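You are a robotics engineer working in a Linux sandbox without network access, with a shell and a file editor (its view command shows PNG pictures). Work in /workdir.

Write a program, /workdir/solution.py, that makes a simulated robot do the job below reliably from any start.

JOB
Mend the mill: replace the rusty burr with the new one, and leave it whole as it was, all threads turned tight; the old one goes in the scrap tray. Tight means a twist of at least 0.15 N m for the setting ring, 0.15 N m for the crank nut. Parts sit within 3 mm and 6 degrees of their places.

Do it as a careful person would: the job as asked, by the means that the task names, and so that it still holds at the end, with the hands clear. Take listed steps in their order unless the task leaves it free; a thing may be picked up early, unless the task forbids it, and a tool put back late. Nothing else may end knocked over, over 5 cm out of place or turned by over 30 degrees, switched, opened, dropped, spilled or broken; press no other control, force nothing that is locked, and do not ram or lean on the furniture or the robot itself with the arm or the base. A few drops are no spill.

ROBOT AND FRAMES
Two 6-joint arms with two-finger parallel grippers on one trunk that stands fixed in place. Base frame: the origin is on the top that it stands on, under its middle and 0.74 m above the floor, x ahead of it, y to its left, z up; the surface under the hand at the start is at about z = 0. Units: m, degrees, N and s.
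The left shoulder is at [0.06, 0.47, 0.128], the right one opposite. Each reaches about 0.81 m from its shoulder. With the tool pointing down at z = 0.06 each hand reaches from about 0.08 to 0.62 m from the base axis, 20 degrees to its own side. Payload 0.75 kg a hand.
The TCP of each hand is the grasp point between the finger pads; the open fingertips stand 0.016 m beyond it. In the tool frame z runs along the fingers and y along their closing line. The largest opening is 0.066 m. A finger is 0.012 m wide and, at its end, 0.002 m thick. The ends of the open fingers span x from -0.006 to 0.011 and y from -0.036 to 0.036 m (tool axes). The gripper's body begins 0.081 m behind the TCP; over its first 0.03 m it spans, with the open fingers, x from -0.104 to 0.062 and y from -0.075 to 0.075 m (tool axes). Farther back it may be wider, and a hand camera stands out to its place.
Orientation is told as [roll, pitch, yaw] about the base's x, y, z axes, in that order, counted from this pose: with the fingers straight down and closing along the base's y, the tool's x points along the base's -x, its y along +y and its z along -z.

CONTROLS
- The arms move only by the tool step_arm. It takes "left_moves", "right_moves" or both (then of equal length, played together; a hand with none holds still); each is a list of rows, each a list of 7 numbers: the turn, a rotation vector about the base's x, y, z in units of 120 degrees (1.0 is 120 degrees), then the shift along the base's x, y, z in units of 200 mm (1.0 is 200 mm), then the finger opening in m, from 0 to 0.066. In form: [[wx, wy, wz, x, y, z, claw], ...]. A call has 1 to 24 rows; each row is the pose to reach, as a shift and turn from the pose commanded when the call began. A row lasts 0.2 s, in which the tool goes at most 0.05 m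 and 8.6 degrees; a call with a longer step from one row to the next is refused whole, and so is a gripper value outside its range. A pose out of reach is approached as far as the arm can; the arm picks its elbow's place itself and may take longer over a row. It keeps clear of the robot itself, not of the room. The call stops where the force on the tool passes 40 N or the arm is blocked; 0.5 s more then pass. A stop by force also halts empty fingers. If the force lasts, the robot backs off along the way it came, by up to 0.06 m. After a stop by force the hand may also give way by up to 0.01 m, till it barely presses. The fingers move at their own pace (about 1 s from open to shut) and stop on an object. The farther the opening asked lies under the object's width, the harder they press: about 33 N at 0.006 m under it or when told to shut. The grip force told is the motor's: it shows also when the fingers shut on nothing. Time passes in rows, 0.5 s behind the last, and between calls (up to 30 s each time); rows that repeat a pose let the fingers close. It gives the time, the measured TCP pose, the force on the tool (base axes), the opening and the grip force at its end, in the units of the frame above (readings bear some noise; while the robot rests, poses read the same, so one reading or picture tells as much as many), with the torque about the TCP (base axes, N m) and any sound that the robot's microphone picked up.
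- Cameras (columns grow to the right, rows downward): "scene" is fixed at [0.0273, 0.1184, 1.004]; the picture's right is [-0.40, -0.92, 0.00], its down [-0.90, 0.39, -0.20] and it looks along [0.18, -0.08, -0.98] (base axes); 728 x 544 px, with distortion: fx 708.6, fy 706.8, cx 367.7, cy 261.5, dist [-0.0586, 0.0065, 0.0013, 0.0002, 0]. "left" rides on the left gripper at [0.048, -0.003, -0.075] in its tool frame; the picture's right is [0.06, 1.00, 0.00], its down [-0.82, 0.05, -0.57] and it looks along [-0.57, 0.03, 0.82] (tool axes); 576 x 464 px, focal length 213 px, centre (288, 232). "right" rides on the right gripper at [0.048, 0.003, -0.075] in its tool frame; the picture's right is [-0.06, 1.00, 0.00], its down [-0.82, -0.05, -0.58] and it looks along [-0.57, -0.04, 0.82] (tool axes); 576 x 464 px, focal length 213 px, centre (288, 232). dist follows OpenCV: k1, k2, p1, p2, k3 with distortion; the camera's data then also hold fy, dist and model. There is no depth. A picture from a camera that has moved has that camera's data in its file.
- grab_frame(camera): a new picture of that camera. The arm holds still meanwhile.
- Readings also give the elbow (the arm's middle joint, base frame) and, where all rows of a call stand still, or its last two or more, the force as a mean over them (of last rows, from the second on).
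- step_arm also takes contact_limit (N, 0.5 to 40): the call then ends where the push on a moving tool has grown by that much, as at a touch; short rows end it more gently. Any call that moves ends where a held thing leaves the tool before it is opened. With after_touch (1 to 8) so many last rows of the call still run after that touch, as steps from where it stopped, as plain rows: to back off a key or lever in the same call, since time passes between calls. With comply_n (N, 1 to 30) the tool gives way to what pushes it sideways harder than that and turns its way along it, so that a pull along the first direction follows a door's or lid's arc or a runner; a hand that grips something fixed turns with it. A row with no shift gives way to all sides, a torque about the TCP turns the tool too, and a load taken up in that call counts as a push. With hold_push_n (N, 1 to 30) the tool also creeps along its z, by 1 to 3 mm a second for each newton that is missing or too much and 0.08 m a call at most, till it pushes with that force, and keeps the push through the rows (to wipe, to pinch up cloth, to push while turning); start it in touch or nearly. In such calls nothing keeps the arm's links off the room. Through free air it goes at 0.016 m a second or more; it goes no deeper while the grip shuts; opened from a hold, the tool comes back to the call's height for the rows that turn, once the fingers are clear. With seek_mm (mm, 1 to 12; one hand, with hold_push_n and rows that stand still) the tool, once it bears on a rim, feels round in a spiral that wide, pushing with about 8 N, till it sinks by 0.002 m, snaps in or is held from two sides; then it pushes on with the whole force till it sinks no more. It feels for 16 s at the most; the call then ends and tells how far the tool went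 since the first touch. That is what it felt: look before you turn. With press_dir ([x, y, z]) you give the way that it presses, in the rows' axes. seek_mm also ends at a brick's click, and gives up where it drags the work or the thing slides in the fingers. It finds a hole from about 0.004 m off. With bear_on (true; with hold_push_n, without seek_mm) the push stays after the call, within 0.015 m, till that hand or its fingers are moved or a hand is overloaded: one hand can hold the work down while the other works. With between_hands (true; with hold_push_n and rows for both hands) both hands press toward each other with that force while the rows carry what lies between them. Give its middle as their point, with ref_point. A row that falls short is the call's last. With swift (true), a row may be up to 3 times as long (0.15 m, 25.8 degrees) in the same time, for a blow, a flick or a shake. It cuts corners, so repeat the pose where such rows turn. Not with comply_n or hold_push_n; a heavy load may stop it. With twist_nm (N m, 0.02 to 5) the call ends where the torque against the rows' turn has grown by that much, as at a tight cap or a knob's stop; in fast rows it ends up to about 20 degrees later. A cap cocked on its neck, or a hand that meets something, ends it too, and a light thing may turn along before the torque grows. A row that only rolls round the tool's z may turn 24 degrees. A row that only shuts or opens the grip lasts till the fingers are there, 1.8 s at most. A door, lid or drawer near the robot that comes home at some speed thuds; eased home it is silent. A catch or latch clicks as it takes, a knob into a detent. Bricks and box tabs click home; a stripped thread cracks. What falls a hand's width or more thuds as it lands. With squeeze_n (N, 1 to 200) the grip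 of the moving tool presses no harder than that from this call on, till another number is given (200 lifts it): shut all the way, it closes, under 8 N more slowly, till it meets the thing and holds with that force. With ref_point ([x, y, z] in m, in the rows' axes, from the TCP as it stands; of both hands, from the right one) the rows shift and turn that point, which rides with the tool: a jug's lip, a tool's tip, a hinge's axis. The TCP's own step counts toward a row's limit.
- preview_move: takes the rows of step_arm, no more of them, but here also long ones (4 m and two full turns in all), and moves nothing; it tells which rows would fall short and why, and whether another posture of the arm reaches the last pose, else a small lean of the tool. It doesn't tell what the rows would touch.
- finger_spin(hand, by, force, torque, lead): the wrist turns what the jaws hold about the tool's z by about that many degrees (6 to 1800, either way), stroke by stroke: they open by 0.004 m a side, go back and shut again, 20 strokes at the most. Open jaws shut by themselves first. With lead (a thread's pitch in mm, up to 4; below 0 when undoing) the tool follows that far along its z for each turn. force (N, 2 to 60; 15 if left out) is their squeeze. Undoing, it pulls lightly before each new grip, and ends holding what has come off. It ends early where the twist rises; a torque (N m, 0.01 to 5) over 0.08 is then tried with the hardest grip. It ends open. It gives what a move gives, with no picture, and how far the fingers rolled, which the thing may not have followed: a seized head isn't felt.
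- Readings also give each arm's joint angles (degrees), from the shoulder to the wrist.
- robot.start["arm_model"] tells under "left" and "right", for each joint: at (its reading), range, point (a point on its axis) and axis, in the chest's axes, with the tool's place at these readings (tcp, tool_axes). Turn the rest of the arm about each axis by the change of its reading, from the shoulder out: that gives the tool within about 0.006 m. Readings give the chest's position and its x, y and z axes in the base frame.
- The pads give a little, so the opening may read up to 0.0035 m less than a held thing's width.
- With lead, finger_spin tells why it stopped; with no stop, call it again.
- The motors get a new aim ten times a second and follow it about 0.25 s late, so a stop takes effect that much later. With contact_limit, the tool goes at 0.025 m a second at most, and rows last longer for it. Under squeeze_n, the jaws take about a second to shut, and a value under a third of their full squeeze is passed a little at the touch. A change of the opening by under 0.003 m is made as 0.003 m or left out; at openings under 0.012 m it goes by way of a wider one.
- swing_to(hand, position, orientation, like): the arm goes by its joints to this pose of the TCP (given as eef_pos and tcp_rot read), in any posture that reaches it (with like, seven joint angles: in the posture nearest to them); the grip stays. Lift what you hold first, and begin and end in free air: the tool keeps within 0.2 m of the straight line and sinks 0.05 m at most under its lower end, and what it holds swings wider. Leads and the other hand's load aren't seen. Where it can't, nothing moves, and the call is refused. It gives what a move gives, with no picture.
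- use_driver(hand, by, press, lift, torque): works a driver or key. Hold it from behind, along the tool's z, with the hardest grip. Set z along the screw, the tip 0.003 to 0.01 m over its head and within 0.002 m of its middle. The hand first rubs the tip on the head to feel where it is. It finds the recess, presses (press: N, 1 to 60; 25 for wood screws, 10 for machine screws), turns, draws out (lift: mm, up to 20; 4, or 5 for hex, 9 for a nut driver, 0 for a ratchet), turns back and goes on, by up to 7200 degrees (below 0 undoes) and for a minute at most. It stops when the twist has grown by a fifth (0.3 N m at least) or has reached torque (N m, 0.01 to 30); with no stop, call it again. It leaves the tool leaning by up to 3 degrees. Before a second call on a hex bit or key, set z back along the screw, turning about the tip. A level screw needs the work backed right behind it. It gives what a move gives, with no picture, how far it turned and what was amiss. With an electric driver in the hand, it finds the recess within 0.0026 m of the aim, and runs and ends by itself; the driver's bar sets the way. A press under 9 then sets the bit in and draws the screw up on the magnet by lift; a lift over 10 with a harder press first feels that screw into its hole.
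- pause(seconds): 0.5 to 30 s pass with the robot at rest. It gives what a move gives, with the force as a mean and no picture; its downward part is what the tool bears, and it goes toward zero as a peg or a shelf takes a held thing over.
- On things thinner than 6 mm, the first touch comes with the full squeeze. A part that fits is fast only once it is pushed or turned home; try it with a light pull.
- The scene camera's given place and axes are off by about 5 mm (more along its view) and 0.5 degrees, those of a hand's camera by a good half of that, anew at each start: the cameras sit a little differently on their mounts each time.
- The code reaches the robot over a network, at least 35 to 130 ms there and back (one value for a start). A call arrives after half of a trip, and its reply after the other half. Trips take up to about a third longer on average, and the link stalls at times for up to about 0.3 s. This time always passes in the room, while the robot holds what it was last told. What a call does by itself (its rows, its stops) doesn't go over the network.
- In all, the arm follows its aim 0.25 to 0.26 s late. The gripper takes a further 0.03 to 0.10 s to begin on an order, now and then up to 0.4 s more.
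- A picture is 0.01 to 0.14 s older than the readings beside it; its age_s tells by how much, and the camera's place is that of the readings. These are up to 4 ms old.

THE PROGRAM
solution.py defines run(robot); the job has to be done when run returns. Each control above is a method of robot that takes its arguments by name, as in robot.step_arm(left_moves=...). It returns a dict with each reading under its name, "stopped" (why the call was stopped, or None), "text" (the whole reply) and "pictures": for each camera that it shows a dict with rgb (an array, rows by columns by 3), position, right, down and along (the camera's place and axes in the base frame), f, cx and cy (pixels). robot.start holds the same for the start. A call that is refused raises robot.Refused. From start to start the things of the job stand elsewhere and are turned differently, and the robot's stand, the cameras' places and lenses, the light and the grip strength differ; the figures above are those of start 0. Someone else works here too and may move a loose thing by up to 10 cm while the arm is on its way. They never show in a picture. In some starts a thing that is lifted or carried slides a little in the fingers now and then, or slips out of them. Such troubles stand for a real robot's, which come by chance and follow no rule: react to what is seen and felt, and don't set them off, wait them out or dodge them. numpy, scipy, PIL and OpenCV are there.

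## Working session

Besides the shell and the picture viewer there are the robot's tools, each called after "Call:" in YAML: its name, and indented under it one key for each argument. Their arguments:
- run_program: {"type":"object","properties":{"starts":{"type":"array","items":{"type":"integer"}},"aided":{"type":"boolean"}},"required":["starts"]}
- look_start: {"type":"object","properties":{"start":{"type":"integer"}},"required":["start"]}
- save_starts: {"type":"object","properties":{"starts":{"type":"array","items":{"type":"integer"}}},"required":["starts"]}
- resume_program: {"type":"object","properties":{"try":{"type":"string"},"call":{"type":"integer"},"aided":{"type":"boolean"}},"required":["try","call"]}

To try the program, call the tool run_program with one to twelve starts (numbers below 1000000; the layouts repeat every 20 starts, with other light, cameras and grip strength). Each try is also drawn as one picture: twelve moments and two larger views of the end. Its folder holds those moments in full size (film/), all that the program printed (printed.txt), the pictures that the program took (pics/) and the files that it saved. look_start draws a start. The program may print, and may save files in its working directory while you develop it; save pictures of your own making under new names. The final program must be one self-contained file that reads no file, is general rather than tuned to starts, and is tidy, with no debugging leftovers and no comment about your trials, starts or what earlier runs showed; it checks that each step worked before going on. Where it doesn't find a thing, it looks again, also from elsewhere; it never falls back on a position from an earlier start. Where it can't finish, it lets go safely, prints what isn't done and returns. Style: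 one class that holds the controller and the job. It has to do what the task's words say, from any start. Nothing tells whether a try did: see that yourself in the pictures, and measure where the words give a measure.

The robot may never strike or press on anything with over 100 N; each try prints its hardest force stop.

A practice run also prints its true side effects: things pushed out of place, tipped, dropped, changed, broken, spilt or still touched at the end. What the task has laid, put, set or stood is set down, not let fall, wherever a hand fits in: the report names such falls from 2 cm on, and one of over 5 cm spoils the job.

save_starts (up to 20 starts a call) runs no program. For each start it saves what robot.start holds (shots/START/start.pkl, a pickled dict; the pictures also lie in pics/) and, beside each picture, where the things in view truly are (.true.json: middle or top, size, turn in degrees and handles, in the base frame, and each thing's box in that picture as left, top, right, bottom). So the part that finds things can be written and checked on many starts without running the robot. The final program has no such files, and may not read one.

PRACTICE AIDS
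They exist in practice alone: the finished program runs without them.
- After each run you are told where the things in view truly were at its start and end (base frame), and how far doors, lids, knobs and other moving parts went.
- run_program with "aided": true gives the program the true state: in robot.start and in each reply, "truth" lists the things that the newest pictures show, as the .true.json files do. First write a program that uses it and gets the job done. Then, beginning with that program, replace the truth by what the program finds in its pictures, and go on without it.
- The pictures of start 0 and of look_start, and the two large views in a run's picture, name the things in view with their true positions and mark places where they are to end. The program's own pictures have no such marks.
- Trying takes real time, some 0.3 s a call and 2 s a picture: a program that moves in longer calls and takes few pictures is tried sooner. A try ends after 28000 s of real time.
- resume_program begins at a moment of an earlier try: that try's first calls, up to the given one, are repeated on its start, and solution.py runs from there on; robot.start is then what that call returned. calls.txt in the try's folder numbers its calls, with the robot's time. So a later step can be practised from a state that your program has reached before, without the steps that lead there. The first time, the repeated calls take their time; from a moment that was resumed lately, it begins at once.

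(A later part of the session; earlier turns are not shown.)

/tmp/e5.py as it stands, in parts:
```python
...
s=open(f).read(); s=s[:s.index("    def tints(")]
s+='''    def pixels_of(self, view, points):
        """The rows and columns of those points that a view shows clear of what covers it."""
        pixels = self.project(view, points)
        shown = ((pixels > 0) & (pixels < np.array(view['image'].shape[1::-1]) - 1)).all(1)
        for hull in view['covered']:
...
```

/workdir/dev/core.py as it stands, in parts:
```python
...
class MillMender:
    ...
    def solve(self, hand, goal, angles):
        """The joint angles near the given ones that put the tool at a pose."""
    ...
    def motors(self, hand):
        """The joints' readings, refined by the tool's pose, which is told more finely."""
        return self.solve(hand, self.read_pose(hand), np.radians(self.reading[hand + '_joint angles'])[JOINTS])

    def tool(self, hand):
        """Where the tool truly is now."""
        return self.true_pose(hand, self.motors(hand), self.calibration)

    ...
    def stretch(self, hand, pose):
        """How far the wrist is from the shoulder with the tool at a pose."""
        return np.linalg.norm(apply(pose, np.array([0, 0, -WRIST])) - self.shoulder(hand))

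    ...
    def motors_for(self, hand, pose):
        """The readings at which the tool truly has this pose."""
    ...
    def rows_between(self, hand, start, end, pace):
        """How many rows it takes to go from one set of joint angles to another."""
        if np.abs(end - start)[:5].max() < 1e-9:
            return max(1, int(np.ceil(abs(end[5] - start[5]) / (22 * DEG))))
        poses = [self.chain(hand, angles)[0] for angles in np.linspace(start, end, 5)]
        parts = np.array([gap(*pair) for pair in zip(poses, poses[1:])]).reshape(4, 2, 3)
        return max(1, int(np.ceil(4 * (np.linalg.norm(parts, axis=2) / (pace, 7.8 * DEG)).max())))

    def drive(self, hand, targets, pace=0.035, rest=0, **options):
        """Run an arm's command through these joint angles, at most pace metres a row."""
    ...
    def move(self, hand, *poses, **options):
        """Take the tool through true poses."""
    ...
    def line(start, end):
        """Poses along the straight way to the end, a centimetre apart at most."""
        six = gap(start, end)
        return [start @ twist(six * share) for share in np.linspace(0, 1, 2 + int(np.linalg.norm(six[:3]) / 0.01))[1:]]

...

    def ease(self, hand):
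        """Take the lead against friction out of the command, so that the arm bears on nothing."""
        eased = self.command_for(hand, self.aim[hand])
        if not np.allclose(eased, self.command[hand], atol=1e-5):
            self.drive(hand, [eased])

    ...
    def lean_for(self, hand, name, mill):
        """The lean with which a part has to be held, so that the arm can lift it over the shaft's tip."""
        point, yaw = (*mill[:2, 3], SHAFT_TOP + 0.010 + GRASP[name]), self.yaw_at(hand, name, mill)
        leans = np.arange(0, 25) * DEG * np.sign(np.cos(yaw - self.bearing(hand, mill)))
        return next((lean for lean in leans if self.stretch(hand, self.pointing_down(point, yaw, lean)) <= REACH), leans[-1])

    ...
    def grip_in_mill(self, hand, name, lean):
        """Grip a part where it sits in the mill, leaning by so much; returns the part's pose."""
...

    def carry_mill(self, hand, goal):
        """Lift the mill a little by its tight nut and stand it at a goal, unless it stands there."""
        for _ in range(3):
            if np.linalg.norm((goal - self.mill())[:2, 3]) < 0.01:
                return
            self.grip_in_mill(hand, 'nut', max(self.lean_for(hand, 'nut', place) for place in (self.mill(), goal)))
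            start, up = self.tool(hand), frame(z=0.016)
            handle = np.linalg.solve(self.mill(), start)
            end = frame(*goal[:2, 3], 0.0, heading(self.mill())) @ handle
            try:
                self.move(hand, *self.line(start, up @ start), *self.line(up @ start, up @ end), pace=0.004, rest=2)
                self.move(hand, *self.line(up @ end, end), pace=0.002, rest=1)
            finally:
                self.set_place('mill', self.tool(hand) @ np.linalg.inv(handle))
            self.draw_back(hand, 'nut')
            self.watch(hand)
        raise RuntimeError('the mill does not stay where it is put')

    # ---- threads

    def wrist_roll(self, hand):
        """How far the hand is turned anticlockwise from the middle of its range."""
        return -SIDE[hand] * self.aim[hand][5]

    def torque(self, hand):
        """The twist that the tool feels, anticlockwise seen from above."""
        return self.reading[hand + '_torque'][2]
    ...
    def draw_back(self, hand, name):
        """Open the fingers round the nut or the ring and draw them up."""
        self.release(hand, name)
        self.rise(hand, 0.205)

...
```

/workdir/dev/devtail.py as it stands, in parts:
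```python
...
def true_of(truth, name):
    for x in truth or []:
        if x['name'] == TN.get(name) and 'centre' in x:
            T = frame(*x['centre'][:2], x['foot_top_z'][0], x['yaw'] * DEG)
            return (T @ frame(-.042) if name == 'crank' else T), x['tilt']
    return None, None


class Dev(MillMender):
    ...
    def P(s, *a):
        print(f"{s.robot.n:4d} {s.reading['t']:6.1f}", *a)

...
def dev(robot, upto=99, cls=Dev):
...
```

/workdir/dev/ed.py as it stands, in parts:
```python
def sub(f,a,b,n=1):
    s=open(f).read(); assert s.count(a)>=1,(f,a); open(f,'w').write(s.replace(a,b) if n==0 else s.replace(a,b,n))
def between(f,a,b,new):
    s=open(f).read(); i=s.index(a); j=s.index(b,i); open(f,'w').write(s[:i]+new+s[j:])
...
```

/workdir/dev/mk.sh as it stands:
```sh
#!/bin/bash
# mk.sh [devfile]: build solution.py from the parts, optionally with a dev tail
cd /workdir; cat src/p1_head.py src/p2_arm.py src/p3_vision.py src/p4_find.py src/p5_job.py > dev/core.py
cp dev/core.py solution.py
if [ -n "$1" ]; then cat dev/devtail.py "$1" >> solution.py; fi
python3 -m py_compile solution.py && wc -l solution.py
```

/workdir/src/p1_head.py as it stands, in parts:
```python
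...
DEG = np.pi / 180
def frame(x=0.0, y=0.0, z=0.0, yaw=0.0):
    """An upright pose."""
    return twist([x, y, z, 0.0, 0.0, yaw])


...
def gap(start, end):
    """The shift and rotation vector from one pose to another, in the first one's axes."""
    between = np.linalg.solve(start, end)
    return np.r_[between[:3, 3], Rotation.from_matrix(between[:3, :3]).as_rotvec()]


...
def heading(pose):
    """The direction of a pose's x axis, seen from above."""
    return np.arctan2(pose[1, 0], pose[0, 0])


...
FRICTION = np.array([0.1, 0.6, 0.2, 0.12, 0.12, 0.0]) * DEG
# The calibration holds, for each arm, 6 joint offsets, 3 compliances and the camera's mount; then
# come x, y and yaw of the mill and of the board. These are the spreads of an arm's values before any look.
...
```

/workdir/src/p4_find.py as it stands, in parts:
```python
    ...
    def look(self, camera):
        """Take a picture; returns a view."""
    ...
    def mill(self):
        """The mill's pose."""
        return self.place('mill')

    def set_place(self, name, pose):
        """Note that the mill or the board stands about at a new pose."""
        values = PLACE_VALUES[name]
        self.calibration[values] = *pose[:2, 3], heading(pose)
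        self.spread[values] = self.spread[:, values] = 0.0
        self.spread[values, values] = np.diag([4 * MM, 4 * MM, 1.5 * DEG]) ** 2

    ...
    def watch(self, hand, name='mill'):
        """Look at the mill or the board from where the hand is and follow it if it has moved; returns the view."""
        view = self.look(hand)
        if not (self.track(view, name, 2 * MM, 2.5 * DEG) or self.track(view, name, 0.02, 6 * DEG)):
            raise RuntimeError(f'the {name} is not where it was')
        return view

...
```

```bash
cd /workdir; cat dev/devtail.py dev/t1.py dev/lg.sh dev/ed.py; cat dev/sh.py
```

```text
# ======== development wrapper
import sys, pickle, glob, traceback, time
np.set_printoptions(precision=1, suppress=True, linewidth=250, sign=' ', floatmode='fixed')
TN = {'new burr': 'new burr', 'rusty burr': 'rusty burr', 'spring': 'mill spring', 'ring': 'setting ring', 'crank': 'mill crank',
      'nut': 'crank nut', 'mill': 'spice mill box', 'board': 'mill parts board', 'tray': 'scrap tray'}
U = np.array([1e3] * 3 + [1 / DEG] * 3)


class Tap:
    def __init__(s, robot, n=0):
        s.r, s.n, s.truth, s.start, s.pics = robot, n, None, robot.start, 0

    def __getattr__(s, name):
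        if name == 'Refused': return s.r.Refused

        def f(**k):
            s.n += 1
            r = getattr(s.r, name)(**k)
            if name == 'grab_frame':
                t = r.get('truth'); s.truth = t['things'] if isinstance(t, dict) else t; s.pics += 1
            elif r.get('stopped') or 'sound' in r or any('reach' in x or 'heard' in x for x in r):
                print('   !!', s.n, name, r.get('stopped'), [x for x in r['text'].split('\n') if not x.startswith(('t:', 'left', 'right_', 'chest'))])
            return r
        return f


def true_of(truth, name):
    for x in truth or []:
        if x['name'] == TN.get(name) and 'centre' in x:
            T = frame(*x['centre'][:2], x['foot_top_z'][0], x['yaw'] * DEG)
            return (T @ frame(-.042) if name == 'crank' else T), x['tilt']
    return None, None


class Dev(MillMender):
    notes = []

    def P(s, *a):
        print(f"{s.robot.n:4d} {s.reading['t']:6.1f}", *a)

    def look(s, camera):
        v = MillMender.look(s, camera); v['truth'] = s.robot.truth; v['call'] = s.robot.n; v['pic'] = s.robot.pics
        return v

    def note(s, tag, view, pose, q, **k):
        out = f'{tag}'
        if view is not None:
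            out += f" {view['camera'][0]} q{q:.2f}"
            lite = lambda v: {a: b for a, b in v.items() if a not in ('image', 'fields')}
            s.notes.append(dict(tag=tag, view=lite(view), pose=pose, q=q, views=[lite(v) for v in k.pop('views', [])], cal=s.calibration.copy()))
        if pose is not None:
            out += f' at {pose[:3, 3] * 1e3} y{heading(pose) / DEG:.1f} t{np.arccos(min(1, pose[2, 2])) / DEG:.1f}'
            name = next((n for n in TN if tag.endswith(n)), None)
            if view is not None and name:
                T, tilt = true_of(view['truth'], name)
                if T is not None:
                    e = (pose[:3, 3] - T[:3, 3]) * 1e3
                    M = true_of(view['truth'], 'mill')[0]
                    if name != 'mill' and M is not None and s.calibration[30]: s.gauge = (s.mill()[:3, 3] - M[:3, 3]) * 1e3
                    out += f' err {e}' + (f' ey{wrap(heading(pose) - heading(T)) / DEG:.1f}' if name in ('mill', 'crank', 'board') else f" rel {e - getattr(s, 'gauge', 0)}") + f' T{tilt}'
        if 'hand' in k:
            h = k.pop('hand'); t = s.tool(h); r = s.reading
            out += f" tool-mill {(t[:3, 3] - s.mill()[:3, 3]) * 1e3} roll {s.wrist_roll(h) / DEG:.0f} F {r[h + '_contact_force']} Tz {r[h + '_torque'][2]} w {r[h + '_width']} g {r[h + '_grip_force']}"
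            if tag == 'slide': out += f' off {(pose[:2, 3] - s.mill()[:2, 3]) * 1e3}'
        for a, b in k.items():
            out += f' {a} ' + (f'{b * U}' if a == 'change' else f'{b / DEG:.1f}' if a == 'turned' else f'{b * 1e3:.1f}' if a == 'goal' else f'{np.round(b, 2).tolist()}')
        s.P(out)

    def settle(s, hand, pose, tolerance=0.5 * MM):
        n = s.robot.n; e0 = (s.tool(hand)[:3, 3] - pose[:3, 3]) * 1e3
        MillMender.settle(s, hand, pose, tolerance)
        s.P('settle', s.robot.n - n, e0, '->', (s.tool(hand)[:3, 3] - pose[:3, 3]) * 1e3, 'rot %.1f' % (np.abs(gap(s.tool(hand), pose)[3:]).max() / DEG))

    def calibrate(s, hand):
        MillMender.calibrate(s, hand); v = s.calibration[ARM_VALUES[hand]]
        s.P('cal', np.round(v[:9] / DEG, 2).tolist(), v[9:12] * 1e3, np.round(v[12:] / DEG, 2).tolist(), 'mill', s.calibration[30:] * ([1e3, 1e3, 1 / DEG] * 2))

    def recover(s):
        s.P('RECOVER'); print('recover at call', s.robot.n, file=sys.stderr); MillMender.recover(s)

    def checkpoint(s, index):
        s.drive('right', [s.command['right']])
        state = {k: v for k, v in s.__dict__.items() if k != 'robot'}; state['reading'] = None
        pickle.dump((index, s.robot.n, state), open(f"ck_{s.reading['t']:.1f}_{s.reading['right_eef_pos'][0]:.4f}.pkl", 'wb'))
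        pickle.dump(s.notes, open('notes.pkl', 'wb'))


def dev(robot, upto=99, cls=Dev):
    sys.stdout = open('log.txt', 'w', buffering=1)
    first = 0
    if 'arm_model' in robot.start and robot.start['t'] < 0.5:
        m = cls(Tap(robot))
    else:
        key = lambda f: abs(float(f.split('_')[-2]) - robot.start['t']) + 1e3 * abs(float(f.split('_')[-1][:-4]) - robot.start['right_eef_pos'][0])
        f = min(glob.glob('/workdir/runs/*/ck_*.pkl'), key=key); print('resume', f, robot.start['t'], robot.start['right_eef_pos'], key(f))
        first, n, state = pickle.load(open(f, 'rb'))
        m = cls.__new__(cls); m.__dict__.update(state); m.robot = Tap(robot, n); m.reading = robot.start
    try:
        for index, (what, action, *arguments) in enumerate(m.steps()):
            if first <= index < upto:
                m.P('=====', index, what)
                if not m.attempt(action, *arguments):
                    m.attempt(m.give_up); raise RuntimeError('gave up')
                m.checkpoint(index + 1)
                m.P('CHECKPOINT after', index)
    except Exception:
        traceback.print_exc(file=sys.stdout); print('FAILED', file=sys.stderr)
        try: m.look('scene'); m.look('right')
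        except Exception: pass
    pickle.dump(m.notes, open('notes.pkl', 'wb'))
    return m


def run(robot):
    dev(robot)
#!/bin/bash
# lg.sh RUN from to [grep -v pattern]
awk -v a=$2 -v b=$3 '/=====/{s=$4} s>=a && s<=b' /workdir/runs/$1/log.txt | grep -vE "${4:-XXXX}" | sed -E 's/  +/ /g; s/\[ /[/g; s/ T0//; s/surprise/S/; s/tool-mill/tm/' | cut -c1-${W:-190}
def sub(f,a,b,n=1):
    s=open(f).read(); assert s.count(a)>=1,(f,a); open(f,'w').write(s.replace(a,b) if n==0 else s.replace(a,b,n))
def between(f,a,b,new):
    s=open(f).read(); i=s.index(a); j=s.index(b,i); open(f,'w').write(s[:i]+new+s[j:])
h,a,v,f,j=['/workdir/src/'+x for x in('p1_head.py','p2_arm.py','p3_vision.py','p4_find.py','p5_job.py')]
"""sh.py run [cols size] call[:tag] ... : draw noted fits"""
import sys; sys.path.insert(0,'/workdir/dev')
from vt import *
exec(open('/workdir/dev/core.py').read())
exec(open('/workdir/dev/devtail.py').read())
v=MillMender.__new__(MillMender)
def notes(run): return pickle.load(open(f'/workdir/runs/{run}/notes.pkl','rb'))
_P={}
def full(run,view):
    if run not in _P: _P[run]=sorted([f for f in glob.glob(f'/workdir/runs/{run}/pics/*.png') if not f.split('/')[-1].startswith('000_')],key=lambda f:int(f.split('/')[-1].split('_')[0]))
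    f=_P[run][view['pic']-1]
    return {**view,'image':cv2.imread(f)[...,::-1].astype(np.float32),'fields':{}}
def nameof(tag): return next((n for n in TN if tag.endswith(n)),None)
if __name__=='__main__':
    ims=[]; cols,sz,pad=int(sys.argv[1]),int(sys.argv[2]),float(sys.argv[3])
    for a in sys.argv[4:]:
        if '_start' in a: run=a; N=notes(run); continue
        c,_,tag=a.partition(':')
        for n in [n for n in N if (c=='*' or n['view']['call']==int(c)) and tag in n['tag']][:(99 if c=='*' else 1)]:
            ims.append(draw(v,full(run,n['view']),SHAPES[nameof(n['tag'])],n['pose'],sz,f"{run} {n['view']['call']} {n['tag']} {n['q']:.2f}",cov=True,pad=pad))
    mont(ims,cols,'/workdir/v/a.png')
```

```bash
cd /workdir; for s in 2 4 10; do echo "== $s"; W=170 dev/lg.sh 029_start$s 1 1; done; echo; for s in 2 4 10; do echo "== $s"; W=170 dev/lg.sh 029_start$s 14 14; done
```

```text
== 2
 32 54.3 ===== 1 bring the mill into reach
 35 59.6 mill r q0.82 at [338.0 3.3 0.2] y111.0 t0.0 err [-2.0 2.3 0.2] ey-0.0 S 0.48
 39 63.8 settle 2 [-0.8 0.6 2.2] -> [0.2 0.0 1.3] rot 0.1
 41 65.1 mill r q0.74 at [337.7 3.8 0.4] y110.8 t0.1 err [-2.3 2.8 0.4] ey-0.2 S 0.96
 48 73.0 settle 7 [1.2 0.4 -1.7] -> [-0.4 0.1 -0.4] rot 0.0
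 55 85.6 mill r q0.78 at [330.3 0.7 0.1] y115.2 t0.0 err [-2.7 1.7 0.1] ey0.2 S 37.4
 59 89.8 mill r q0.81 at [326.7 2.1 -0.1] y115.9 t0.0 err [-6.3 3.1 -0.1] ey0.9 S 0.22
 62 93.4 settle 1 [-0.3 0.6 3.6] -> [-0.7 -0.4 1.1] rot 0.1
 64 94.6 mill r q0.72 at [327.4 2.9 0.5] y115.7 t0.1 err [-5.6 3.9 0.5] ey0.7 S 2.8
 70 101.2 settle 6 [-0.2 1.1 -1.8] -> [-0.1 -0.1 0.0] rot 0.2
 77 113.2 mill r q0.79 at [323.0 -0.8 -0.1] y115.9 t0.1 err [-7.0 3.2 -0.1] ey0.9 S 27.44
 81 117.0 mill r q0.82 at [322.5 -0.6 -0.1] y116.3 t0.1 err [-7.5 3.4 -0.1] ey1.3 S 2.02
 84 120.5 settle 1 [-1.2 0.3 2.8] -> [-0.3 -0.6 2.7] rot 0.2
 86 121.8 mill r q0.71 at [323.1 0.1 0.3] y116.2 t0.1 err [-6.9 4.1 0.3] ey1.2 S 2.21
 88 124.2 settle 2 [0.2 0.2 1.6] -> [0.4 0.2 0.8] rot 0.2
 95 136.2 mill r q0.79 at [321.7 -2.5 -0.2] y115.4 t0.0 err [-7.3 3.5 -0.2] ey0.4 S 27.49
Trouble: the mill does not stay where it is put
 95 136.2 RECOVER
 99 140.5 board s q0.93 at [290.2 -273.5 -6.5] y83.4 t0.5 err [-3.8 1.5 -6.5] ey-0.6
 99 140.5 mill s q0.82 at [328.1 -3.7 -8.6] y114.8 t0.4 err [-0.9 2.3 -8.6] ey-0.2
 99 140.5 tray s q0.91 at [315.5 160.6 -23.0] y88.5 t0.6 err [1.5 2.6 -23.0] rel [9.5 -0.8 -23.0]
 103 150.0 mill r q0.84 at [321.2 -2.4 -0.3] y115.7 t0.1 err [-7.8 3.6 -0.3] ey0.7 S 1.39
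 108 155.6 settle 3 [-1.7 -0.2 4.0] -> [-0.2 -0.4 -0.2] rot 0.1
 110 156.9 mill r q0.72 at [321.3 -2.0 0.6] y115.6 t0.2 err [-7.7 4.0 0.6] ey0.6 S 3.1
 113 160.4 settle 3 [0.8 0.9 -2.0] -> [-0.0 -0.4 -1.2] rot 0.3
 120 171.6 mill r q0.82 at [316.9 -7.0 -0.1] y116.8 t0.1 err [-8.1 3.0 -0.1] ey0.8 S 17.14
 124 175.5 mill r q0.84 at [316.0 -6.7 -0.4] y117.1 t0.1 err [-9.0 3.3 -0.4] ey1.1 S 1.49
 126 178.2 settle 0 [0.1 0.4 2.5] -> [0.1 0.4 2.5] rot 0.2
 128 179.6 mill r q0.72 at [316.2 -5.7 0.6] y117.0 t0.2 err [-8.8 4.3 0.6] ey1.0 S 3.28
 129 181.1 settle 1 [0.2 0.5 -1.2] -> [0.2 0.4 -1.2] rot 0.1
 136 192.3 mill r q0.85 at [312.9 -10.6 -0.1] y118.4 t0.2 err [-9.1 3.4 -0.1] ey0.4 S 11.81
 140 196.2 mill r q0.84 at [312.7 -10.3 -0.3] y118.7 t0.1 err [-9.3 3.7 -0.3] ey0.7 S 1.27
 144 200.8 settle 2 [0.0 1.8 -1.6] -> [0.1 0.8 -0.3] rot 0.1
 146 202.1 mill r q0.73 at [312.8 -9.7 0.5] y118.6 t0.1 err [-9.2 4.3 0.5] ey0.6 S 2.63
 147 203.5 settle 1 [0.3 0.5 -1.2] -> [-0.0 -0.3 -1.3] rot 0.3
 154 213.7 mill r q0.83 at [309.4 -14.2 -0.1] y118.0 t0.2 err [-9.6 3.8 -0.1] ey1.0 S 8.94
Trouble: the mill does not stay where it is put
 154 213.7 RECOVER
 158 218.0 board s q0.93 at [290.2 -273.5 -6.5] y83.4 t0.5 err [-3.8 1.5 -6.5] ey-0.6
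 158 218.0 mill s q0.88 at [318.1 -15.7 -8.3] y117.1 t0.4 err [-0.9 2.3 -8.3] ey0.1
 158 218.0 tray s q0.92 at [315.6 160.7 -23.2] y88.5 t0.6 err [1.6 2.7 -23.2] rel [11.1 -1.6 -23.2]
 162 227.9 mill r q0.87 at [309.4 -13.9 -0.6] y118.2 t0.1 err [-9.6 4.1 -0.6] ey1.2 S 5.94
 167 233.7 settle 3 [-0.2 1.0 -1.6] -> [-0.4 -0.6 -0.7] rot 0.4
 169 234.9 mill r q0.74 at [310.7 -13.9 0.4] y118.0 t0.2 err [-8.3 4.1 0.4] ey1.0 S 4.04
 172 238.4 settle 3 [1.7 0.2 -1.6] -> [-0.2 0.2 -0.1] rot 0.1
 179 248.4 mill r q0.83 at [308.8 -17.8 -0.2] y118.3 t0.0 err [-8.2 3.2 -0.2] ey1.3 S 1.21
 183 252.8 mill r q0.88 at [308.8 -17.8 -0.4] y118.4 t0.1 err [-8.2 3.2 -0.4] ey1.4 S 0.83
 187 257.4 settle 2 [1.2 1.0 -2.1] -> [-0.6 -0.5 -0.4] rot 0.2
 189 258.9 mill r q0.74 at [308.8 -17.3 0.8] y118.3 t0.2 err [-8.2 3.7 0.8] ey1.3 S 5.38
 191 261.3 settle 2 [1.0 1.5 -1.7] -> [0.0 0.1 -1.5] rot 0.2
 198 271.1 mill r q0.82 at [306.9 -22.0 -0.4] y118.5 t0.1 err [-8.1 3.0 -0.4] ey0.5 S 1.54
 199 272.3 CHECKPOINT after 1
== 4
 36 57.9 ===== 1 bring the mill into reach
 39 61.5 mill r q0.86 at [338.0 -4.5 -0.4] y88.3 t0.1 err [-3.0 6.5 -0.4] ey0.3 S 2.5
 42 64.9 settle 1 [0.1 1.0 2.8] -> [0.3 -0.2 -0.2] rot 0.2
 44 66.1 mill r q0.71 at [338.3 -4.6 0.2] y88.3 t0.1 err [-2.7 6.4 0.2] ey0.3 S 0.93
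 49 71.5 settle 5 [0.1 1.4 -2.4] -> [0.1 -0.2 -1.0] rot 0.4
 56 83.9 mill r q0.89 at [335.7 -6.4 0.2] y88.9 t0.0 err [-3.3 6.6 0.2] ey0.9 S 32.9
 60 88.8 mill r q0.85 at [332.7 -5.0 -0.1] y89.0 t0.0 err [-6.3 8.0 -0.1] ey1.0 S 0.19
 62 91.4 settle 0 [0.5 -0.1 2.4] -> [0.5 -0.1 2.4] rot 0.2
 64 92.8 mill r q0.73 at [333.0 -4.9 -0.0] y89.1 t0.1 err [-6.0 8.1 -0.0] ey1.1 S 0.94
 66 95.2 settle 2 [0.9 0.9 -1.9] -> [0.2 0.1 -1.2] rot 0.2
 73 106.9 mill r q0.88 at [324.1 -7.0 0.1] y87.9 t0.0 err [-5.9 7.0 0.1] ey1.9 S 21.79
 77 111.2 mill r q0.86 at [324.7 -7.5 0.0] y87.5 t0.0 err [-5.3 6.5 0.0] ey1.5 S 0.27
 87 121.7 settle 8 [1.1 -0.3 0.9] -> [1.2 1.9 -1.3] rot 0.2
 89 122.9 mill r q0.75 at [325.1 -7.3 0.0] y87.5 t0.1 err [-4.9 6.7 0.0] ey1.5 S 1.19
 93 127.3 settle 4 [0.4 1.4 -1.8] -> [0.2 0.2 -1.0] rot 0.1
 100 138.1 mill r q0.91 at [322.4 -12.2 -0.1] y87.9 t0.1 err [-5.6 6.8 -0.1] ey0.9 S 13.95
Trouble: the mill does not stay where it is put
 100 138.1 RECOVER
 104 142.2 mill s q0.83 at [324.5 0.6 -7.8] y86.6 t0.4 err [-3.5 19.6 -7.8] ey-0.4
 106 146.9 board r q0.92 at [294.0 -289.7 -0.2] y56.1 t0.0 err [-0.0 6.3 -0.2] ey1.1
 108 149.2 tray r q0.96 at [262.5 183.3 -10.2] y114.9 t0.4 err [-9.5 12.3 -10.2] rel [-3.8 5.4 -10.2]
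 112 154.9 mill r q0.89 at [322.6 -12.2 -0.1] y87.9 t0.0 err [-5.4 6.8 -0.1] ey0.9 S 8.22
 115 158.8 settle 1 [0.3 1.4 -1.5] -> [-0.4 -0.6 -2.1] rot 0.4
 117 160.0 mill r q0.73 at [322.0 -11.2 0.4] y87.8 t0.1 err [-6.0 7.8 0.4] ey0.8 S 0.99
 120 163.4 settle 3 [0.2 0.3 -1.8] -> [0.3 0.4 -1.4] rot 0.1
 127 173.8 mill r q0.90 at [318.8 -18.8 0.2] y87.8 t0.1 err [-6.2 7.2 0.2] ey1.8 S 9.39
 131 178.2 mill r q0.91 at [318.9 -18.1 -0.6] y87.6 t0.1 err [-6.1 7.9 -0.6] ey1.6 S 1.85
 133 180.8 settle 0 [0.2 -0.2 -1.5] -> [0.2 -0.2 -1.5] rot 0.2
 135 182.0 mill r q0.71 at [319.1 -17.8 0.3] y87.6 t0.1 err [-5.9 8.2 0.3] ey1.6 S 1.35
 135 182.0 settle 0 [0.4 -0.0 -1.0] -> [0.4 -0.0 -1.0] rot 0.2
 142 192.5 mill r q0.86 at [316.2 -24.2 0.1] y87.6 t0.1 err [-6.8 6.8 0.1] ey1.6 S 4.31
 146 197.1 mill r q0.91 at [316.5 -23.7 -0.2] y87.3 t0.0 err [-6.5 7.3 -0.2] ey1.3 S 0.3
 148 199.6 settle 0 [-0.0 -0.1 -1.6] -> [-0.0 -0.1 -1.6] rot 0.2
 150 200.8 mill r q0.72 at [316.4 -23.4 0.4] y87.2 t0.1 err [-6.6 7.6 0.4] ey1.2 S 2.01
 150 200.8 settle 0 [0.1 0.2 -1.3] -> [0.1 0.2 -1.3] rot 0.2
 157 210.9 mill r q0.84 at [313.7 -27.3 -0.1] y87.2 t0.0 err [-6.3 6.7 -0.1] ey1.2 S 0.51
Trouble: the mill does not stay where it is put
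 157 210.9 RECOVER
 161 215.1 mill s q0.82 at [316.1 -15.8 -7.4] y86.0 t0.4 err [-3.9 18.2 -7.4] ey-0.0
 163 219.9 board r q0.92 at [293.5 -288.9 -0.5] y56.2 t0.0 err [-0.5 7.1 -0.5] ey1.2
 165 222.2 tray r q0.93 at [261.2 184.0 -10.2] y115.0 t0.4 err [-10.8 13.0 -10.2] rel [-4.5 6.3 -10.2]
 169 227.5 mill r q0.88 at [313.5 -27.3 -0.3] y87.3 t0.0 err [-6.5 6.7 -0.3] ey1.3 S 7.43
 173 232.6 settle 2 [1.9 1.2 -1.7] -> [0.5 0.3 -1.5] rot 0.2
 175 233.8 mill r q0.74 at [313.5 -26.6 0.5] y87.2 t0.1 err [-6.5 7.4 0.5] ey1.2 S 2.3
 183 242.2 settle 8 [0.4 1.4 -1.1] -> [0.2 0.7 0.9] rot 0.2
 190 251.8 mill r q0.89 at [310.6 -30.3 -0.4] y87.3 t0.1 err [-6.4 6.7 -0.4] ey1.3 S 0.84
 191 253.0 CHECKPOINT after 1
== 10
 32 53.7 ===== 1 bring the mill into reach
 35 59.0 mill r q0.77 at [374.2 -6.4 0.3] y110.9 t0.0 err [1.2 -0.4 0.3] ey0.9 S 0.65
 38 62.5 settle 1 [1.1 0.3 1.8] -> [0.4 -0.5 1.5] rot 0.2
 40 63.8 mill r q0.67 at [374.1 -6.1 0.3] y110.9 t0.1 err [1.1 -0.1 0.3] ey0.9 S 0.94
 42 66.3 settle 2 [0.7 0.5 -1.8] -> [0.3 -0.3 -1.1] rot 0.2
 50 81.9 mill r q0.27 at [318.2 -29.2 -1.1] y114.8 t0.1 err [-44.8 -22.2 -1.1] ey1.8 S 8.97
 50 81.9 mill r q0.79 at [364.7 -7.9 0.1] y113.3 t0.1 err [1.7 -0.9 0.1] ey0.3 S 8.83
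 54 88.0 mill r q0.78 at [362.3 -6.9 0.0] y113.4 t0.1 err [-0.7 0.1 0.0] ey0.4 S 1.48
 57 91.7 settle 1 [1.3 0.3 2.0] -> [0.8 0.4 0.1] rot 0.2
 59 92.9 mill r q0.66 at [362.4 -6.6 0.3] y113.3 t0.1 err [-0.6 0.4 0.3] ey0.3 S 1.45
 63 97.5 settle 4 [1.8 1.6 -2.1] -> [0.0 0.1 -0.4] rot 0.2
 71 112.0 mill r q0.30 at [340.3 -20.4 -0.1] y115.5 t0.0 err [-13.7 -11.4 -0.1] ey-0.5 S 25.59
 71 112.0 mill r q0.81 at [354.1 -8.3 0.3] y116.6 t0.1 err [0.1 0.7 0.3] ey0.6 S 7.17
 75 117.8 mill r q0.79 at [351.9 -8.0 -0.5] y116.7 t0.1 err [-2.1 1.0 -0.5] ey0.7 S 2.35
 78 121.4 settle 1 [0.4 1.0 4.3] -> [-0.7 -0.4 -0.2] rot 0.3
 80 122.7 mill r q0.67 at [352.2 -7.1 0.5] y116.6 t0.1 err [-1.8 1.9 0.5] ey0.6 S 3.01
 85 128.2 settle 5 [-0.6 -0.3 -2.5] -> [0.2 -0.2 -0.1] rot 0.0
 93 142.1 mill r q0.74 at [298.7 -44.5 0.1] y123.0 t0.0 err [-0.3 -0.5 0.1] ey1.0 S 15.27
Trouble: the mill does not stay where it is put
 93 142.1 RECOVER
 97 146.5 board s q0.91 at [367.5 -292.1 1.2] y77.4 t0.2 err [1.5 -1.1 1.2] ey0.4
 97 146.5 mill s q0.79 at [301.3 -44.3 -2.5] y122.9 t0.7 err [2.3 -0.3 -2.5] ey0.9
 97 146.5 tray s q0.88 at [350.5 185.2 -18.4] y127.0 t0.7 err [4.5 3.2 -18.4] rel [2.2 4.9 -18.4]
 99 151.2 CHECKPOINT after 1

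== 2
1038 1331.0 ===== 14 leave the mill in its place
1042 1335.6 mill r q0.84 at [313.7 -24.3 -0.1] y119.7 t0.1 err [-0.3 0.7 -0.1] ey-0.3 S 0.97
1046 1340.2 settle 2 [0.7 1.2 0.8] -> [0.3 0.1 0.4] rot 0.1
1048 1341.4 mill r q0.67 at [314.1 -24.2 0.5] y119.6 t0.1 err [0.1 0.8 0.5] ey-0.4 S 2.6
1049 1342.8 settle 1 [0.2 0.7 0.5] -> [0.1 0.4 0.4] rot 0.2
1056 1353.3 mill r q0.81 at [335.7 0.5 -0.1] y120.5 t0.0 err [-0.3 0.5 -0.1] ey0.5 S 0.29
1060 1358.5 mill r q0.80 at [336.2 -0.1 -0.0] y120.4 t0.2 err [0.2 -0.1 -0.0] ey0.4 S 6.76
1060 1358.5 crank r q0.57 at [335.7 -0.0 136.6] y119.6 t1.0 err [0.3 0.7 -0.4] ey0.6
1063 1363.0 CHECKPOINT after 14
== 4
 999 1248.0 ===== 14 leave the mill in its place
1003 1253.3 mill r q0.87 at [313.8 -26.8 -0.1] y78.9 t0.0 err [1.8 3.2 -0.1] ey-0.1 S 0.15
1009 1259.7 settle 4 [0.4 1.7 -1.2] -> [0.2 0.9 -0.2] rot 0.2
1011 1261.0 mill r q0.68 at [313.8 -26.1 0.5] y79.0 t0.2 err [1.8 3.9 0.5] ey-0.0 S 4.91
1014 1264.3 settle 3 [0.5 0.7 -1.1] -> [-0.3 0.2 -0.8] rot 0.1
1021 1275.2 mill r q0.87 at [334.1 -8.2 -0.1] y78.2 t0.1 err [1.1 2.8 -0.1] ey0.2 S 3.15
1025 1279.3 mill r q0.80 at [334.0 -8.0 -0.3] y78.1 t0.1 err [1.0 3.0 -0.3] ey0.1 S 1.87
1025 1279.3 crank r q0.66 at [334.0 -7.7 136.8] y78.0 t0.6 err [1.4 3.2 -0.2] ey1.0
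1028 1283.7 CHECKPOINT after 14
== 10
1041 1304.5 ===== 14 leave the mill in its place
1045 1308.8 mill r q0.78 at [299.9 -43.9 -0.2] y125.0 t0.1 err [1.9 0.1 -0.2] ey1.0 S 0.69
1047 1311.4 settle 0 [-0.4 0.9 0.7] -> [-0.4 0.9 0.7] rot 0.2
1049 1312.8 mill r q0.67 at [300.0 -43.3 0.5] y125.0 t0.1 err [2.0 0.7 0.5] ey1.0 S 2.6
1052 1316.3 settle 3 [0.1 1.1 2.9] -> [0.0 0.5 0.9] rot 0.1
1060 1332.0 mill r q0.73 at [372.0 -7.7 -0.2] y124.9 t0.2 err [2.0 -0.7 -0.2] ey-0.1 S 6.87
1064 1337.5 mill r q0.75 at [373.3 -7.7 -0.6] y125.1 t0.2 err [3.3 -0.7 -0.6] ey0.1 S 7.14
1064 1337.5 crank r q0.71 at [372.8 -7.2 136.4] y125.9 t0.7 err [2.7 0.2 -0.6] ey0.9
1067 1342.0 CHECKPOINT after 14
```

```bash
cd /workdir; ls runs/029_start2 | grep -v ck_; sed -n 47,58p runs/029_start2/calls.txt | cut -c1-400; sed -n 84,95p runs/029_start10/calls.txt | cut -c1-400
```

```text
calls.txt
film
film.png
log.txt
notes.pkl
pics
printed.txt
solution.py
47 72.0 s step_arm
48 73.0 s step_arm
49 74.4 s step_arm
50 79.5 s step_arm
51 82.7 s step_arm
52 83.6 s step_arm
53 84.6 s step_arm
54 85.6 s step_arm
55 85.7 s grab_frame
56 87.3 s step_arm
57 88.4 s step_arm
58 89.8 s step_arm
84 127.2 s step_arm
85 128.2 s step_arm
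86 129.7 s step_arm
87 135.2 s step_arm
88 136.2 s step_arm
89 139.2 s step_arm
90 140.1 s step_arm
91 141.1 s step_arm
92 142.1 s step_arm
93 142.3 s grab_frame
94 143.7 s step_arm
95 144.5 s swing_to
```

```bash
cd /workdir; grep -n "CHECKPOINT after 0" runs/029_start{2,4,10}/log.txt; cat > dev/t2.py <<'EOF'


class Verbose(Dev):
    def carry_mill(s, hand, goal):
        s.grip_in_mill(hand, 'nut', max(s.lean_for(hand, 'nut', place) for place in (s.mill(), goal)))
        start, up = s.tool(hand), frame(z=0.016)
        handle = np.linalg.solve(s.mill(), start)
        end = frame(*goal[:2, 3], 0.0, heading(s.mill())) @ handle
        def show(tag, p):
            s.look(hand); T, tilt = true_of(s.robot.truth, 'mill'); N, _ = true_of(s.robot.truth, 'nut'); r = s.reading
            s.P(tag, 'goal', (p[:3, 3] - start[:3, 3]) * 1e3, 'tool', (s.tool(hand)[:3, 3] - start[:3, 3]) * 1e3, 'mill', T[:3, 3] * 1e3, 'tilt', tilt, 'nut', None if N is None else N[:3, 3] * 1e3,
                'F', r[hand + '_contact_force'], 'w', r[hand + '_width'], 'stretch %.3f' % s.stretch(hand, p), 'q', s.motors(hand) / DEG, 'aim', s.aim[hand] / DEG)
        show('start', start)
        for z in (0.008, 0.016):
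            s.move(hand, frame(z=z) @ start, pace=0.004); show('up', frame(z=z) @ start)
        for p in s.line(up @ start, up @ end):
            s.move(hand, p, pace=0.004); show('over', p)
        s.move(hand, *s.line(up @ end, end), pace=0.002, rest=1); show('down', end)
        s.draw_back(hand, 'nut'); show('off', end)


def run(robot):
    dev(robot, 2, Verbose)
EOF
dev/mk.sh dev/t2.py
```

```text
runs/029_start2/log.txt:18:  32   54.3 CHECKPOINT after 0
runs/029_start4/log.txt:18:  36   57.9 CHECKPOINT after 0
runs/029_start10/log.txt:18:  32   53.7 CHECKPOINT after 0
1623 solution.py
```

Call:
resume_program:
  try: "029_start2"
  call: 32
  aided: true

```text
start 2: the program ran to its end; ended at 87 s after 35 calls; force stops 0; side effects: none; picture: runs/030_start2/film.png
truly, at the start (base frame, m): spice mill box middle [0.34, 0.001, 0.08], turned 111.0 degrees; new burr middle [0.268, -0.258, 0.029], turned 140.0 degrees; mill crank middle [0.326, 0.041, 0.157], turned 111.0 degrees; setting ring middle [0.34, 0.001, 0.132], turned 111.0 degrees; crank nut middle [0.34, 0.001, 0.161], turned 111.0 degrees; rusty burr middle [0.34, 0.001, 0.091], turned 111.0 degrees; scrap tray top [0.314, 0.158, 0.004], turned 89.0 degrees; scrap tray middle [0.314, 0.158, 0.012], turned 89.0 degrees; mill parts board middle [0.294, -0.275, 0.009], turned 84.0 degrees
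truly, at the end (base frame, m): spice mill box middle [0.334, -0.002, 0.08], turned 115.0 degrees; new burr middle [0.268, -0.258, 0.029], turned 140.0 degrees; mill crank middle [0.317, 0.037, 0.157], turned 114.0 degrees; setting ring middle [0.334, -0.002, 0.132], turned 114.0 degrees; crank nut middle [0.334, -0.002, 0.161], turned 114.0 degrees; rusty burr middle [0.334, -0.002, 0.091], turned 115.0 degrees; scrap tray top [0.314, 0.158, 0.004], turned 89.0 degrees; scrap tray middle [0.314, 0.158, 0.012], turned 89.0 degrees; mill parts board middle [0.294, -0.275, 0.009], turned 84.0 degrees
```

```bash
cd /workdir; cat runs/030_start2/log.txt | sed -E 's/  +/ /g; s/\[ /[/g' | cut -c1-260
```

```text
resume /workdir/runs/029_start2/ck_54.3_0.3406.pkl 54.3 [0.3407, -0.4742, 0.2572] 0.09999999999998899
 32 54.3 ===== 1 bring the mill into reach
 35 59.6 mill r q0.83 at [337.4 3.3 0.2] y110.9 t0.1 err [-2.6 2.3 0.2] ey-0.1 T0 surprise 0.97
 39 64.0 settle 2 [-1.0 1.3 3.6] -> [-0.4 -0.7 -2.1] rot 0.3
 41 65.2 mill r q0.70 at [337.9 3.7 0.5] y110.8 t0.1 err [-2.1 2.7 0.5] ey-0.2 T0 surprise 1.21
 44 68.7 settle 3 [0.6 1.1 -2.1] -> [-0.0 0.5 -1.0] rot 0.1
 46 70.3 start goal [0.0 0.0 0.0] tool [0.0 0.0 0.0] mill [340.0 1.0 0.0] tilt 0 nut [340.0 1.0 149.0] F [-1.3, -1.5, -2.6] w 0.023 stretch 0.583 q [60.1 39.0 42.9 -2.2 93.1 -0.5] aim [60.1 39.2 42.5 -2.2 93.3 -0.4]
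 48 71.2 up goal [0.0 0.0 8.0] tool [-0.6 -0.9 0.6] mill [340.0 1.0 0.0] tilt 0 nut [340.0 0.0 150.0] F [-4.7, -8.2, -5.2] w 0.023 stretch 0.586 q [60.1 39.5 41.8 -2.2 94.4 -0.5] aim [60.1 39.4 40.5 -2.2 95.0 -0.5]
 50 72.4 up goal [0.0 0.0 16.0] tool [-0.8 -1.7 1.0] mill [339.0 -1.0 1.0] tilt 0 nut [339.0 0.0 150.0] F [-7.1, -12.0, -10.2] w 0.023 stretch 0.589 q [60.1 40.8 39.2 -2.2 96.8 -0.6] aim [60.1 40.0 37.8 -2.2 97.1 -0.5]
 52 73.9 over goal [-6.0 -7.0 16.0] tool [-4.6 -5.1 1.9] mill [337.0 -3.0 0.0] tilt 1 nut [336.0 -4.0 151.0] F [9.6, 15.4, 0.6] w 0.023 stretch 0.581 q [60.4 38.4 43.4 -2.5 94.5 -0.4] aim [60.3 36.7 43.8 -2.2 94.4 -0.4]
 54 75.3 over goal [-12.0 -14.0 16.0] tool [-10.0 -10.9 5.1] mill [334.0 -5.0 -1.0] tilt 4 nut [330.0 -10.0 153.0] F [8.1, 13.1, -3.9] w 0.023 stretch 0.573 q [60.5 35.1 48.6 -2.3 91.8 -0.3] aim [60.5 33.8 48.9 -2.3 92.2 -0.2]
 56 76.6 over goal [-18.0 -20.9 16.0] tool [-15.9 -17.8 8.1] mill [330.0 -9.0 -1.0] tilt 7 nut [324.0 -17.0 155.0] F [8.3, 14.1, -1.4] w 0.023 stretch 0.565 q [60.6 32.3 52.9 -2.2 90.0 -0.3] aim [60.7 31.2 53.3 -2.3 90.4 0.0]
 58 78.0 over goal [-24.1 -27.9 16.0] tool [-21.7 -25.4 10.7] mill [327.0 -13.0 -2.0] tilt 10 nut [319.0 -24.0 157.0] F [8.3, 13.0, 0.0] w 0.023 stretch 0.557 q [60.8 29.5 57.1 -2.2 88.3 -0.2] aim [60.9 28.8 57.4 -2.3 88.8 0.2]
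 60 79.3 over goal [-30.1 -34.9 16.0] tool [-27.8 -32.2 11.8] mill [323.0 -17.0 -2.0] tilt 12 nut [313.0 -30.0 158.0] F [7.9, 12.2, -0.5] w 0.023 stretch 0.549 q [61.0 27.1 60.9 -2.4 86.7 0.0] aim [61.1 26.5 61.1 -2.3 87.3 0.4]
 62 82.7 down goal [-30.1 -34.9 0.0] tool [-29.6 -28.9 11.1] mill [321.0 -15.0 -2.0] tilt 11 nut [311.0 -26.0 157.0] F [4.6, 12.3, 10.4] w 0.023 stretch 0.542 q [61.4 25.9 63.1 -2.3 83.7 0.3] aim [61.1 26.4 64.3 -2.3 84.2 0.4]
 66 85.8 off goal [-30.1 -34.9 0.0] tool [-30.0 -28.4 35.4] mill [334.0 -2.0 0.0] tilt 0 nut [334.0 -2.0 149.0] F [-2.0, -5.4, -2.0] w 0.0389 stretch 0.542 q [61.5 26.4 57.7 -2.3 88.6 0.3] aim [61.4 26.4 57.7 -2.3 88.6 0.2]
 67 86.8 CHECKPOINT after 1
```

```bash
cd /workdir; cat > /tmp/e.py <<'EOF'
exec(open('/workdir/dev/ed.py').read())
sub(a, '''    def ease(self, hand):''', '''    def haul(self, hand, corners):
        """Take a heavy load slowly through these joint angles, leading each joint by as much as it lags."""
        lead = self.command[hand] - self.motors(hand)
        for start, end in zip([self.motors(hand)] + corners, corners):
            for angles in [*np.linspace(start, end, self.rows_between(hand, start, end, 0.005) + 1)[1:], end, end]:
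                self.drive(hand, [angles + lead])
                self.note('haul', None, None, 0, hand=hand, lead=lead / DEG, miss=(angles - self.motors(hand)) / DEG)
                lead = np.clip(lead + 0.6 * (angles - self.motors(hand)), -5 * DEG, 5 * DEG)

    def ease(self, hand):''')
between(j, '    def carry_mill(self', '    # ---- threads', '''    def carry_mill(self, hand, goal):
        """Lift the mill a little by its tight nut and stand it at a goal, unless it stands there."""
        for _ in range(3):
            miss = gap(goal, self.mill())
            if np.hypot(*miss[:2]) < 0.012 and abs(miss[5]) < 12 * DEG:
                return
            self.grip_in_mill(hand, 'nut', max(self.lean_for(hand, 'nut', place) for place in (self.mill(), goal)))
            handle = np.linalg.solve(self.mill(), self.tool(hand))
            start, end = self.motors(hand), self.motors_for(hand, goal @ handle)
            try:
                self.haul(hand, [start + HOIST, end + HOIST, end])
            finally:
                self.set_place('mill', self.tool(hand) @ np.linalg.inv(handle))
            self.draw_back(hand, 'nut')
            self.watch(hand)
        raise RuntimeError('the mill does not stay where it is put')

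''')
sub(h, '''# The calibration holds''', '''# The shoulder alone lifts the mill clear of the table, so that the arm need not stretch for it.
HOIST = np.array([0, -1.8, 0, 0, 0, 0]) * DEG
# The calibration holds''')
EOF
python3 /tmp/e.py; cat > dev/t2.py <<'EOF'


class Verbose(Dev):
    def note(s, tag, view, pose, q, **k):
        if tag == 'haul':
            s.look('right'); T, tilt = true_of(s.robot.truth, 'mill')
            tag = f'haul mill {T[:3, 3] * 1e3} y{heading(T) / DEG:.0f} tilt {tilt}'
        Dev.note(s, tag, view, pose, q, **k)

    def bring_near(s):
        Dev.bring_near(s)
        s.carry_mill('right', s.home @ frame(yaw=10 * DEG))


def run(robot):
    dev(robot, 2, Verbose)
EOF
dev/mk.sh dev/t2.py
```

```text
1626 solution.py
```

Call:
run_program:
  starts: [2,5,10,18]
  aided: true

```text
start 2: the program ran to its end; ended at 218 s after 194 calls; force stops 5, the hardest at 40 N; side effects: none; picture: runs/031_start2/film.png
truly, at the start (base frame, m): spice mill box middle [0.34, 0.001, 0.08], turned 111.0 degrees; new burr middle [0.268, -0.258, 0.029], turned 140.0 degrees; mill crank middle [0.326, 0.041, 0.157], turned 111.0 degrees; setting ring middle [0.34, 0.001, 0.132], turned 111.0 degrees; crank nut middle [0.34, 0.001, 0.161], turned 111.0 degrees; rusty burr middle [0.34, 0.001, 0.091], turned 111.0 degrees; scrap tray top [0.314, 0.158, 0.004], turned 89.0 degrees; scrap tray middle [0.314, 0.158, 0.012], turned 89.0 degrees; mill parts board middle [0.294, -0.275, 0.009], turned 84.0 degrees
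truly, at the end (base frame, m): spice mill box middle [0.337, -0.005, 0.08], turned 111.0 degrees; new burr middle [0.268, -0.258, 0.029], turned 140.0 degrees; mill crank middle [0.322, 0.035, 0.157], turned 111.0 degrees; setting ring middle [0.337, -0.005, 0.132], turned 111.0 degrees; crank nut middle [0.337, -0.005, 0.161], turned 112.0 degrees; rusty burr middle [0.337, -0.005, 0.091], turned 111.0 degrees; scrap tray top [0.314, 0.158, 0.004], turned 89.0 degrees; water bottle middle [0.25, -0.76, 0.167], turned -90.0 degrees; mill parts board middle [0.294, -0.275, 0.009], turned 84.0 degrees; scrap tray middle [0.314, 0.158, 0.012], turned 89.0 degrees
recover at call 57
recover at call 88
recover at call 119
recover at call 156
recover at call 184
FAILED

start 5: the program ran to its end; ended at 208 s after 195 calls; force stops 4, the hardest at 40 N; side effects: none; picture: runs/031_start5/film.png
truly, at the start (base frame, m): spice mill box middle [0.252, 0.02, 0.08], turned 71.0 degrees; new burr middle [0.307, -0.28, 0.029], turned -79.0 degrees; mill crank middle [0.266, 0.06, 0.157], turned 71.0 degrees; setting ring middle [0.252, 0.02, 0.132], turned 71.0 degrees; crank nut middle [0.252, 0.02, 0.161], turned 71.0 degrees; rusty burr middle [0.252, 0.02, 0.091], turned 71.0 degrees; scrap tray top [0.321, 0.179, 0.004], turned 80.0 degrees; scrap tray middle [0.321, 0.179, 0.012], turned 80.0 degrees; mill parts board middle [0.306, -0.312, 0.009], turned 114.0 degrees
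truly, at the end (base frame, m): spice mill box middle [0.245, 0.011, 0.08], turned 72.0 degrees; new burr middle [0.307, -0.28, 0.029], turned -79.0 degrees; mill crank middle [0.258, 0.051, 0.157], turned 72.0 degrees; setting ring middle [0.245, 0.011, 0.132], turned 72.0 degrees; crank nut middle [0.245, 0.011, 0.161], turned 72.0 degrees; rusty burr middle [0.245, 0.011, 0.091], turned 72.0 degrees; scrap tray top [0.321, 0.179, 0.004], turned 80.0 degrees; mill parts board middle [0.306, -0.312, 0.009], turned 114.0 degrees; water bottle middle [0.25, -0.76, 0.167], turned -90.0 degrees; scrap tray middle [0.321, 0.179, 0.012], turned 80.0 degrees
recover at call 58
recover at call 91
recover at call 121
recover at call 154
recover at call 185
FAILED

start 10: the program ran to its end; ended at 220 s after 199 calls; force stops 5, the hardest at 40 N; side effects: none; picture: runs/031_start10/film.png
truly, at the start (base frame, m): spice mill box middle [0.373, -0.006, 0.08], turned 110.0 degrees; new burr middle [0.322, -0.179, 0.029], turned -177.0 degrees; mill crank middle [0.359, 0.033, 0.157], turned 110.0 degrees; setting ring middle [0.373, -0.006, 0.132], turned 110.0 degrees; crank nut middle [0.373, -0.006, 0.161], turned 110.0 degrees; rusty burr middle [0.373, -0.006, 0.091], turned 110.0 degrees; scrap tray top [0.346, 0.182, 0.004], turned 126.0 degrees; scrap tray middle [0.346, 0.182, 0.012], turned 126.0 degrees; mill parts board middle [0.366, -0.291, 0.009], turned 77.0 degrees
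truly, at the end (base frame, m): spice mill box middle [0.373, -0.009, 0.08], turned 111.0 degrees; new burr middle [0.322, -0.179, 0.029], turned -177.0 degrees; mill crank middle [0.358, 0.03, 0.157], turned 111.0 degrees; setting ring middle [0.373, -0.009, 0.132], turned 111.0 degrees; crank nut middle [0.373, -0.009, 0.161], turned 111.0 degrees; rusty burr middle [0.373, -0.009, 0.091], turned 111.0 degrees; scrap tray top [0.346, 0.182, 0.004], turned 126.0 degrees; mill parts board middle [0.366, -0.291, 0.009], turned 77.0 degrees; water bottle middle [0.35, -0.76, 0.167], turned -90.0 degrees; scrap tray middle [0.346, 0.182, 0.012], turned 126.0 degrees
recover at call 60
recover at call 94
recover at call 128
recover at call 161
recover at call 189
FAILED

start 18: the program ran to its end; ended at 232 s after 205 calls; force stops 5, the hardest at 40 N; side effects: none; picture: runs/031_start18/film.png
truly, at the start (base frame, m): spice mill box middle [0.305, 0.003, 0.08], turned 120.0 degrees; new burr middle [0.279, -0.264, 0.029], turned -10.0 degrees; mill crank middle [0.284, 0.04, 0.157], turned 120.0 degrees; setting ring middle [0.305, 0.003, 0.132], turned 120.0 degrees; crank nut middle [0.305, 0.003, 0.161], turned 120.0 degrees; rusty burr middle [0.305, 0.003, 0.091], turned 120.0 degrees; scrap tray top [0.317, 0.186, 0.004], turned 105.0 degrees; scrap tray middle [0.317, 0.186, 0.012], turned 105.0 degrees; mill parts board middle [0.297, -0.297, 0.009], turned 84.0 degrees
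truly, at the end (base frame, m): spice mill box middle [0.304, -0.003, 0.08], turned 119.0 degrees; new burr middle [0.279, -0.264, 0.029], turned -10.0 degrees; mill crank middle [0.284, 0.033, 0.157], turned 119.0 degrees; setting ring middle [0.304, -0.003, 0.132], turned 119.0 degrees; crank nut middle [0.304, -0.003, 0.161], turned 119.0 degrees; rusty burr middle [0.304, -0.003, 0.091], turned 119.0 degrees; scrap tray top [0.317, 0.186, 0.004], turned 105.0 degrees; mill parts board middle [0.297, -0.297, 0.009], turned 84.0 degrees; water bottle middle [0.25, -0.76, 0.167], turned -90.0 degrees; scrap tray middle [0.317, 0.186, 0.012], turned 105.0 degrees
recover at call 60
recover at call 94
recover at call 124
recover at call 161
recover at call 195
FAILED
```

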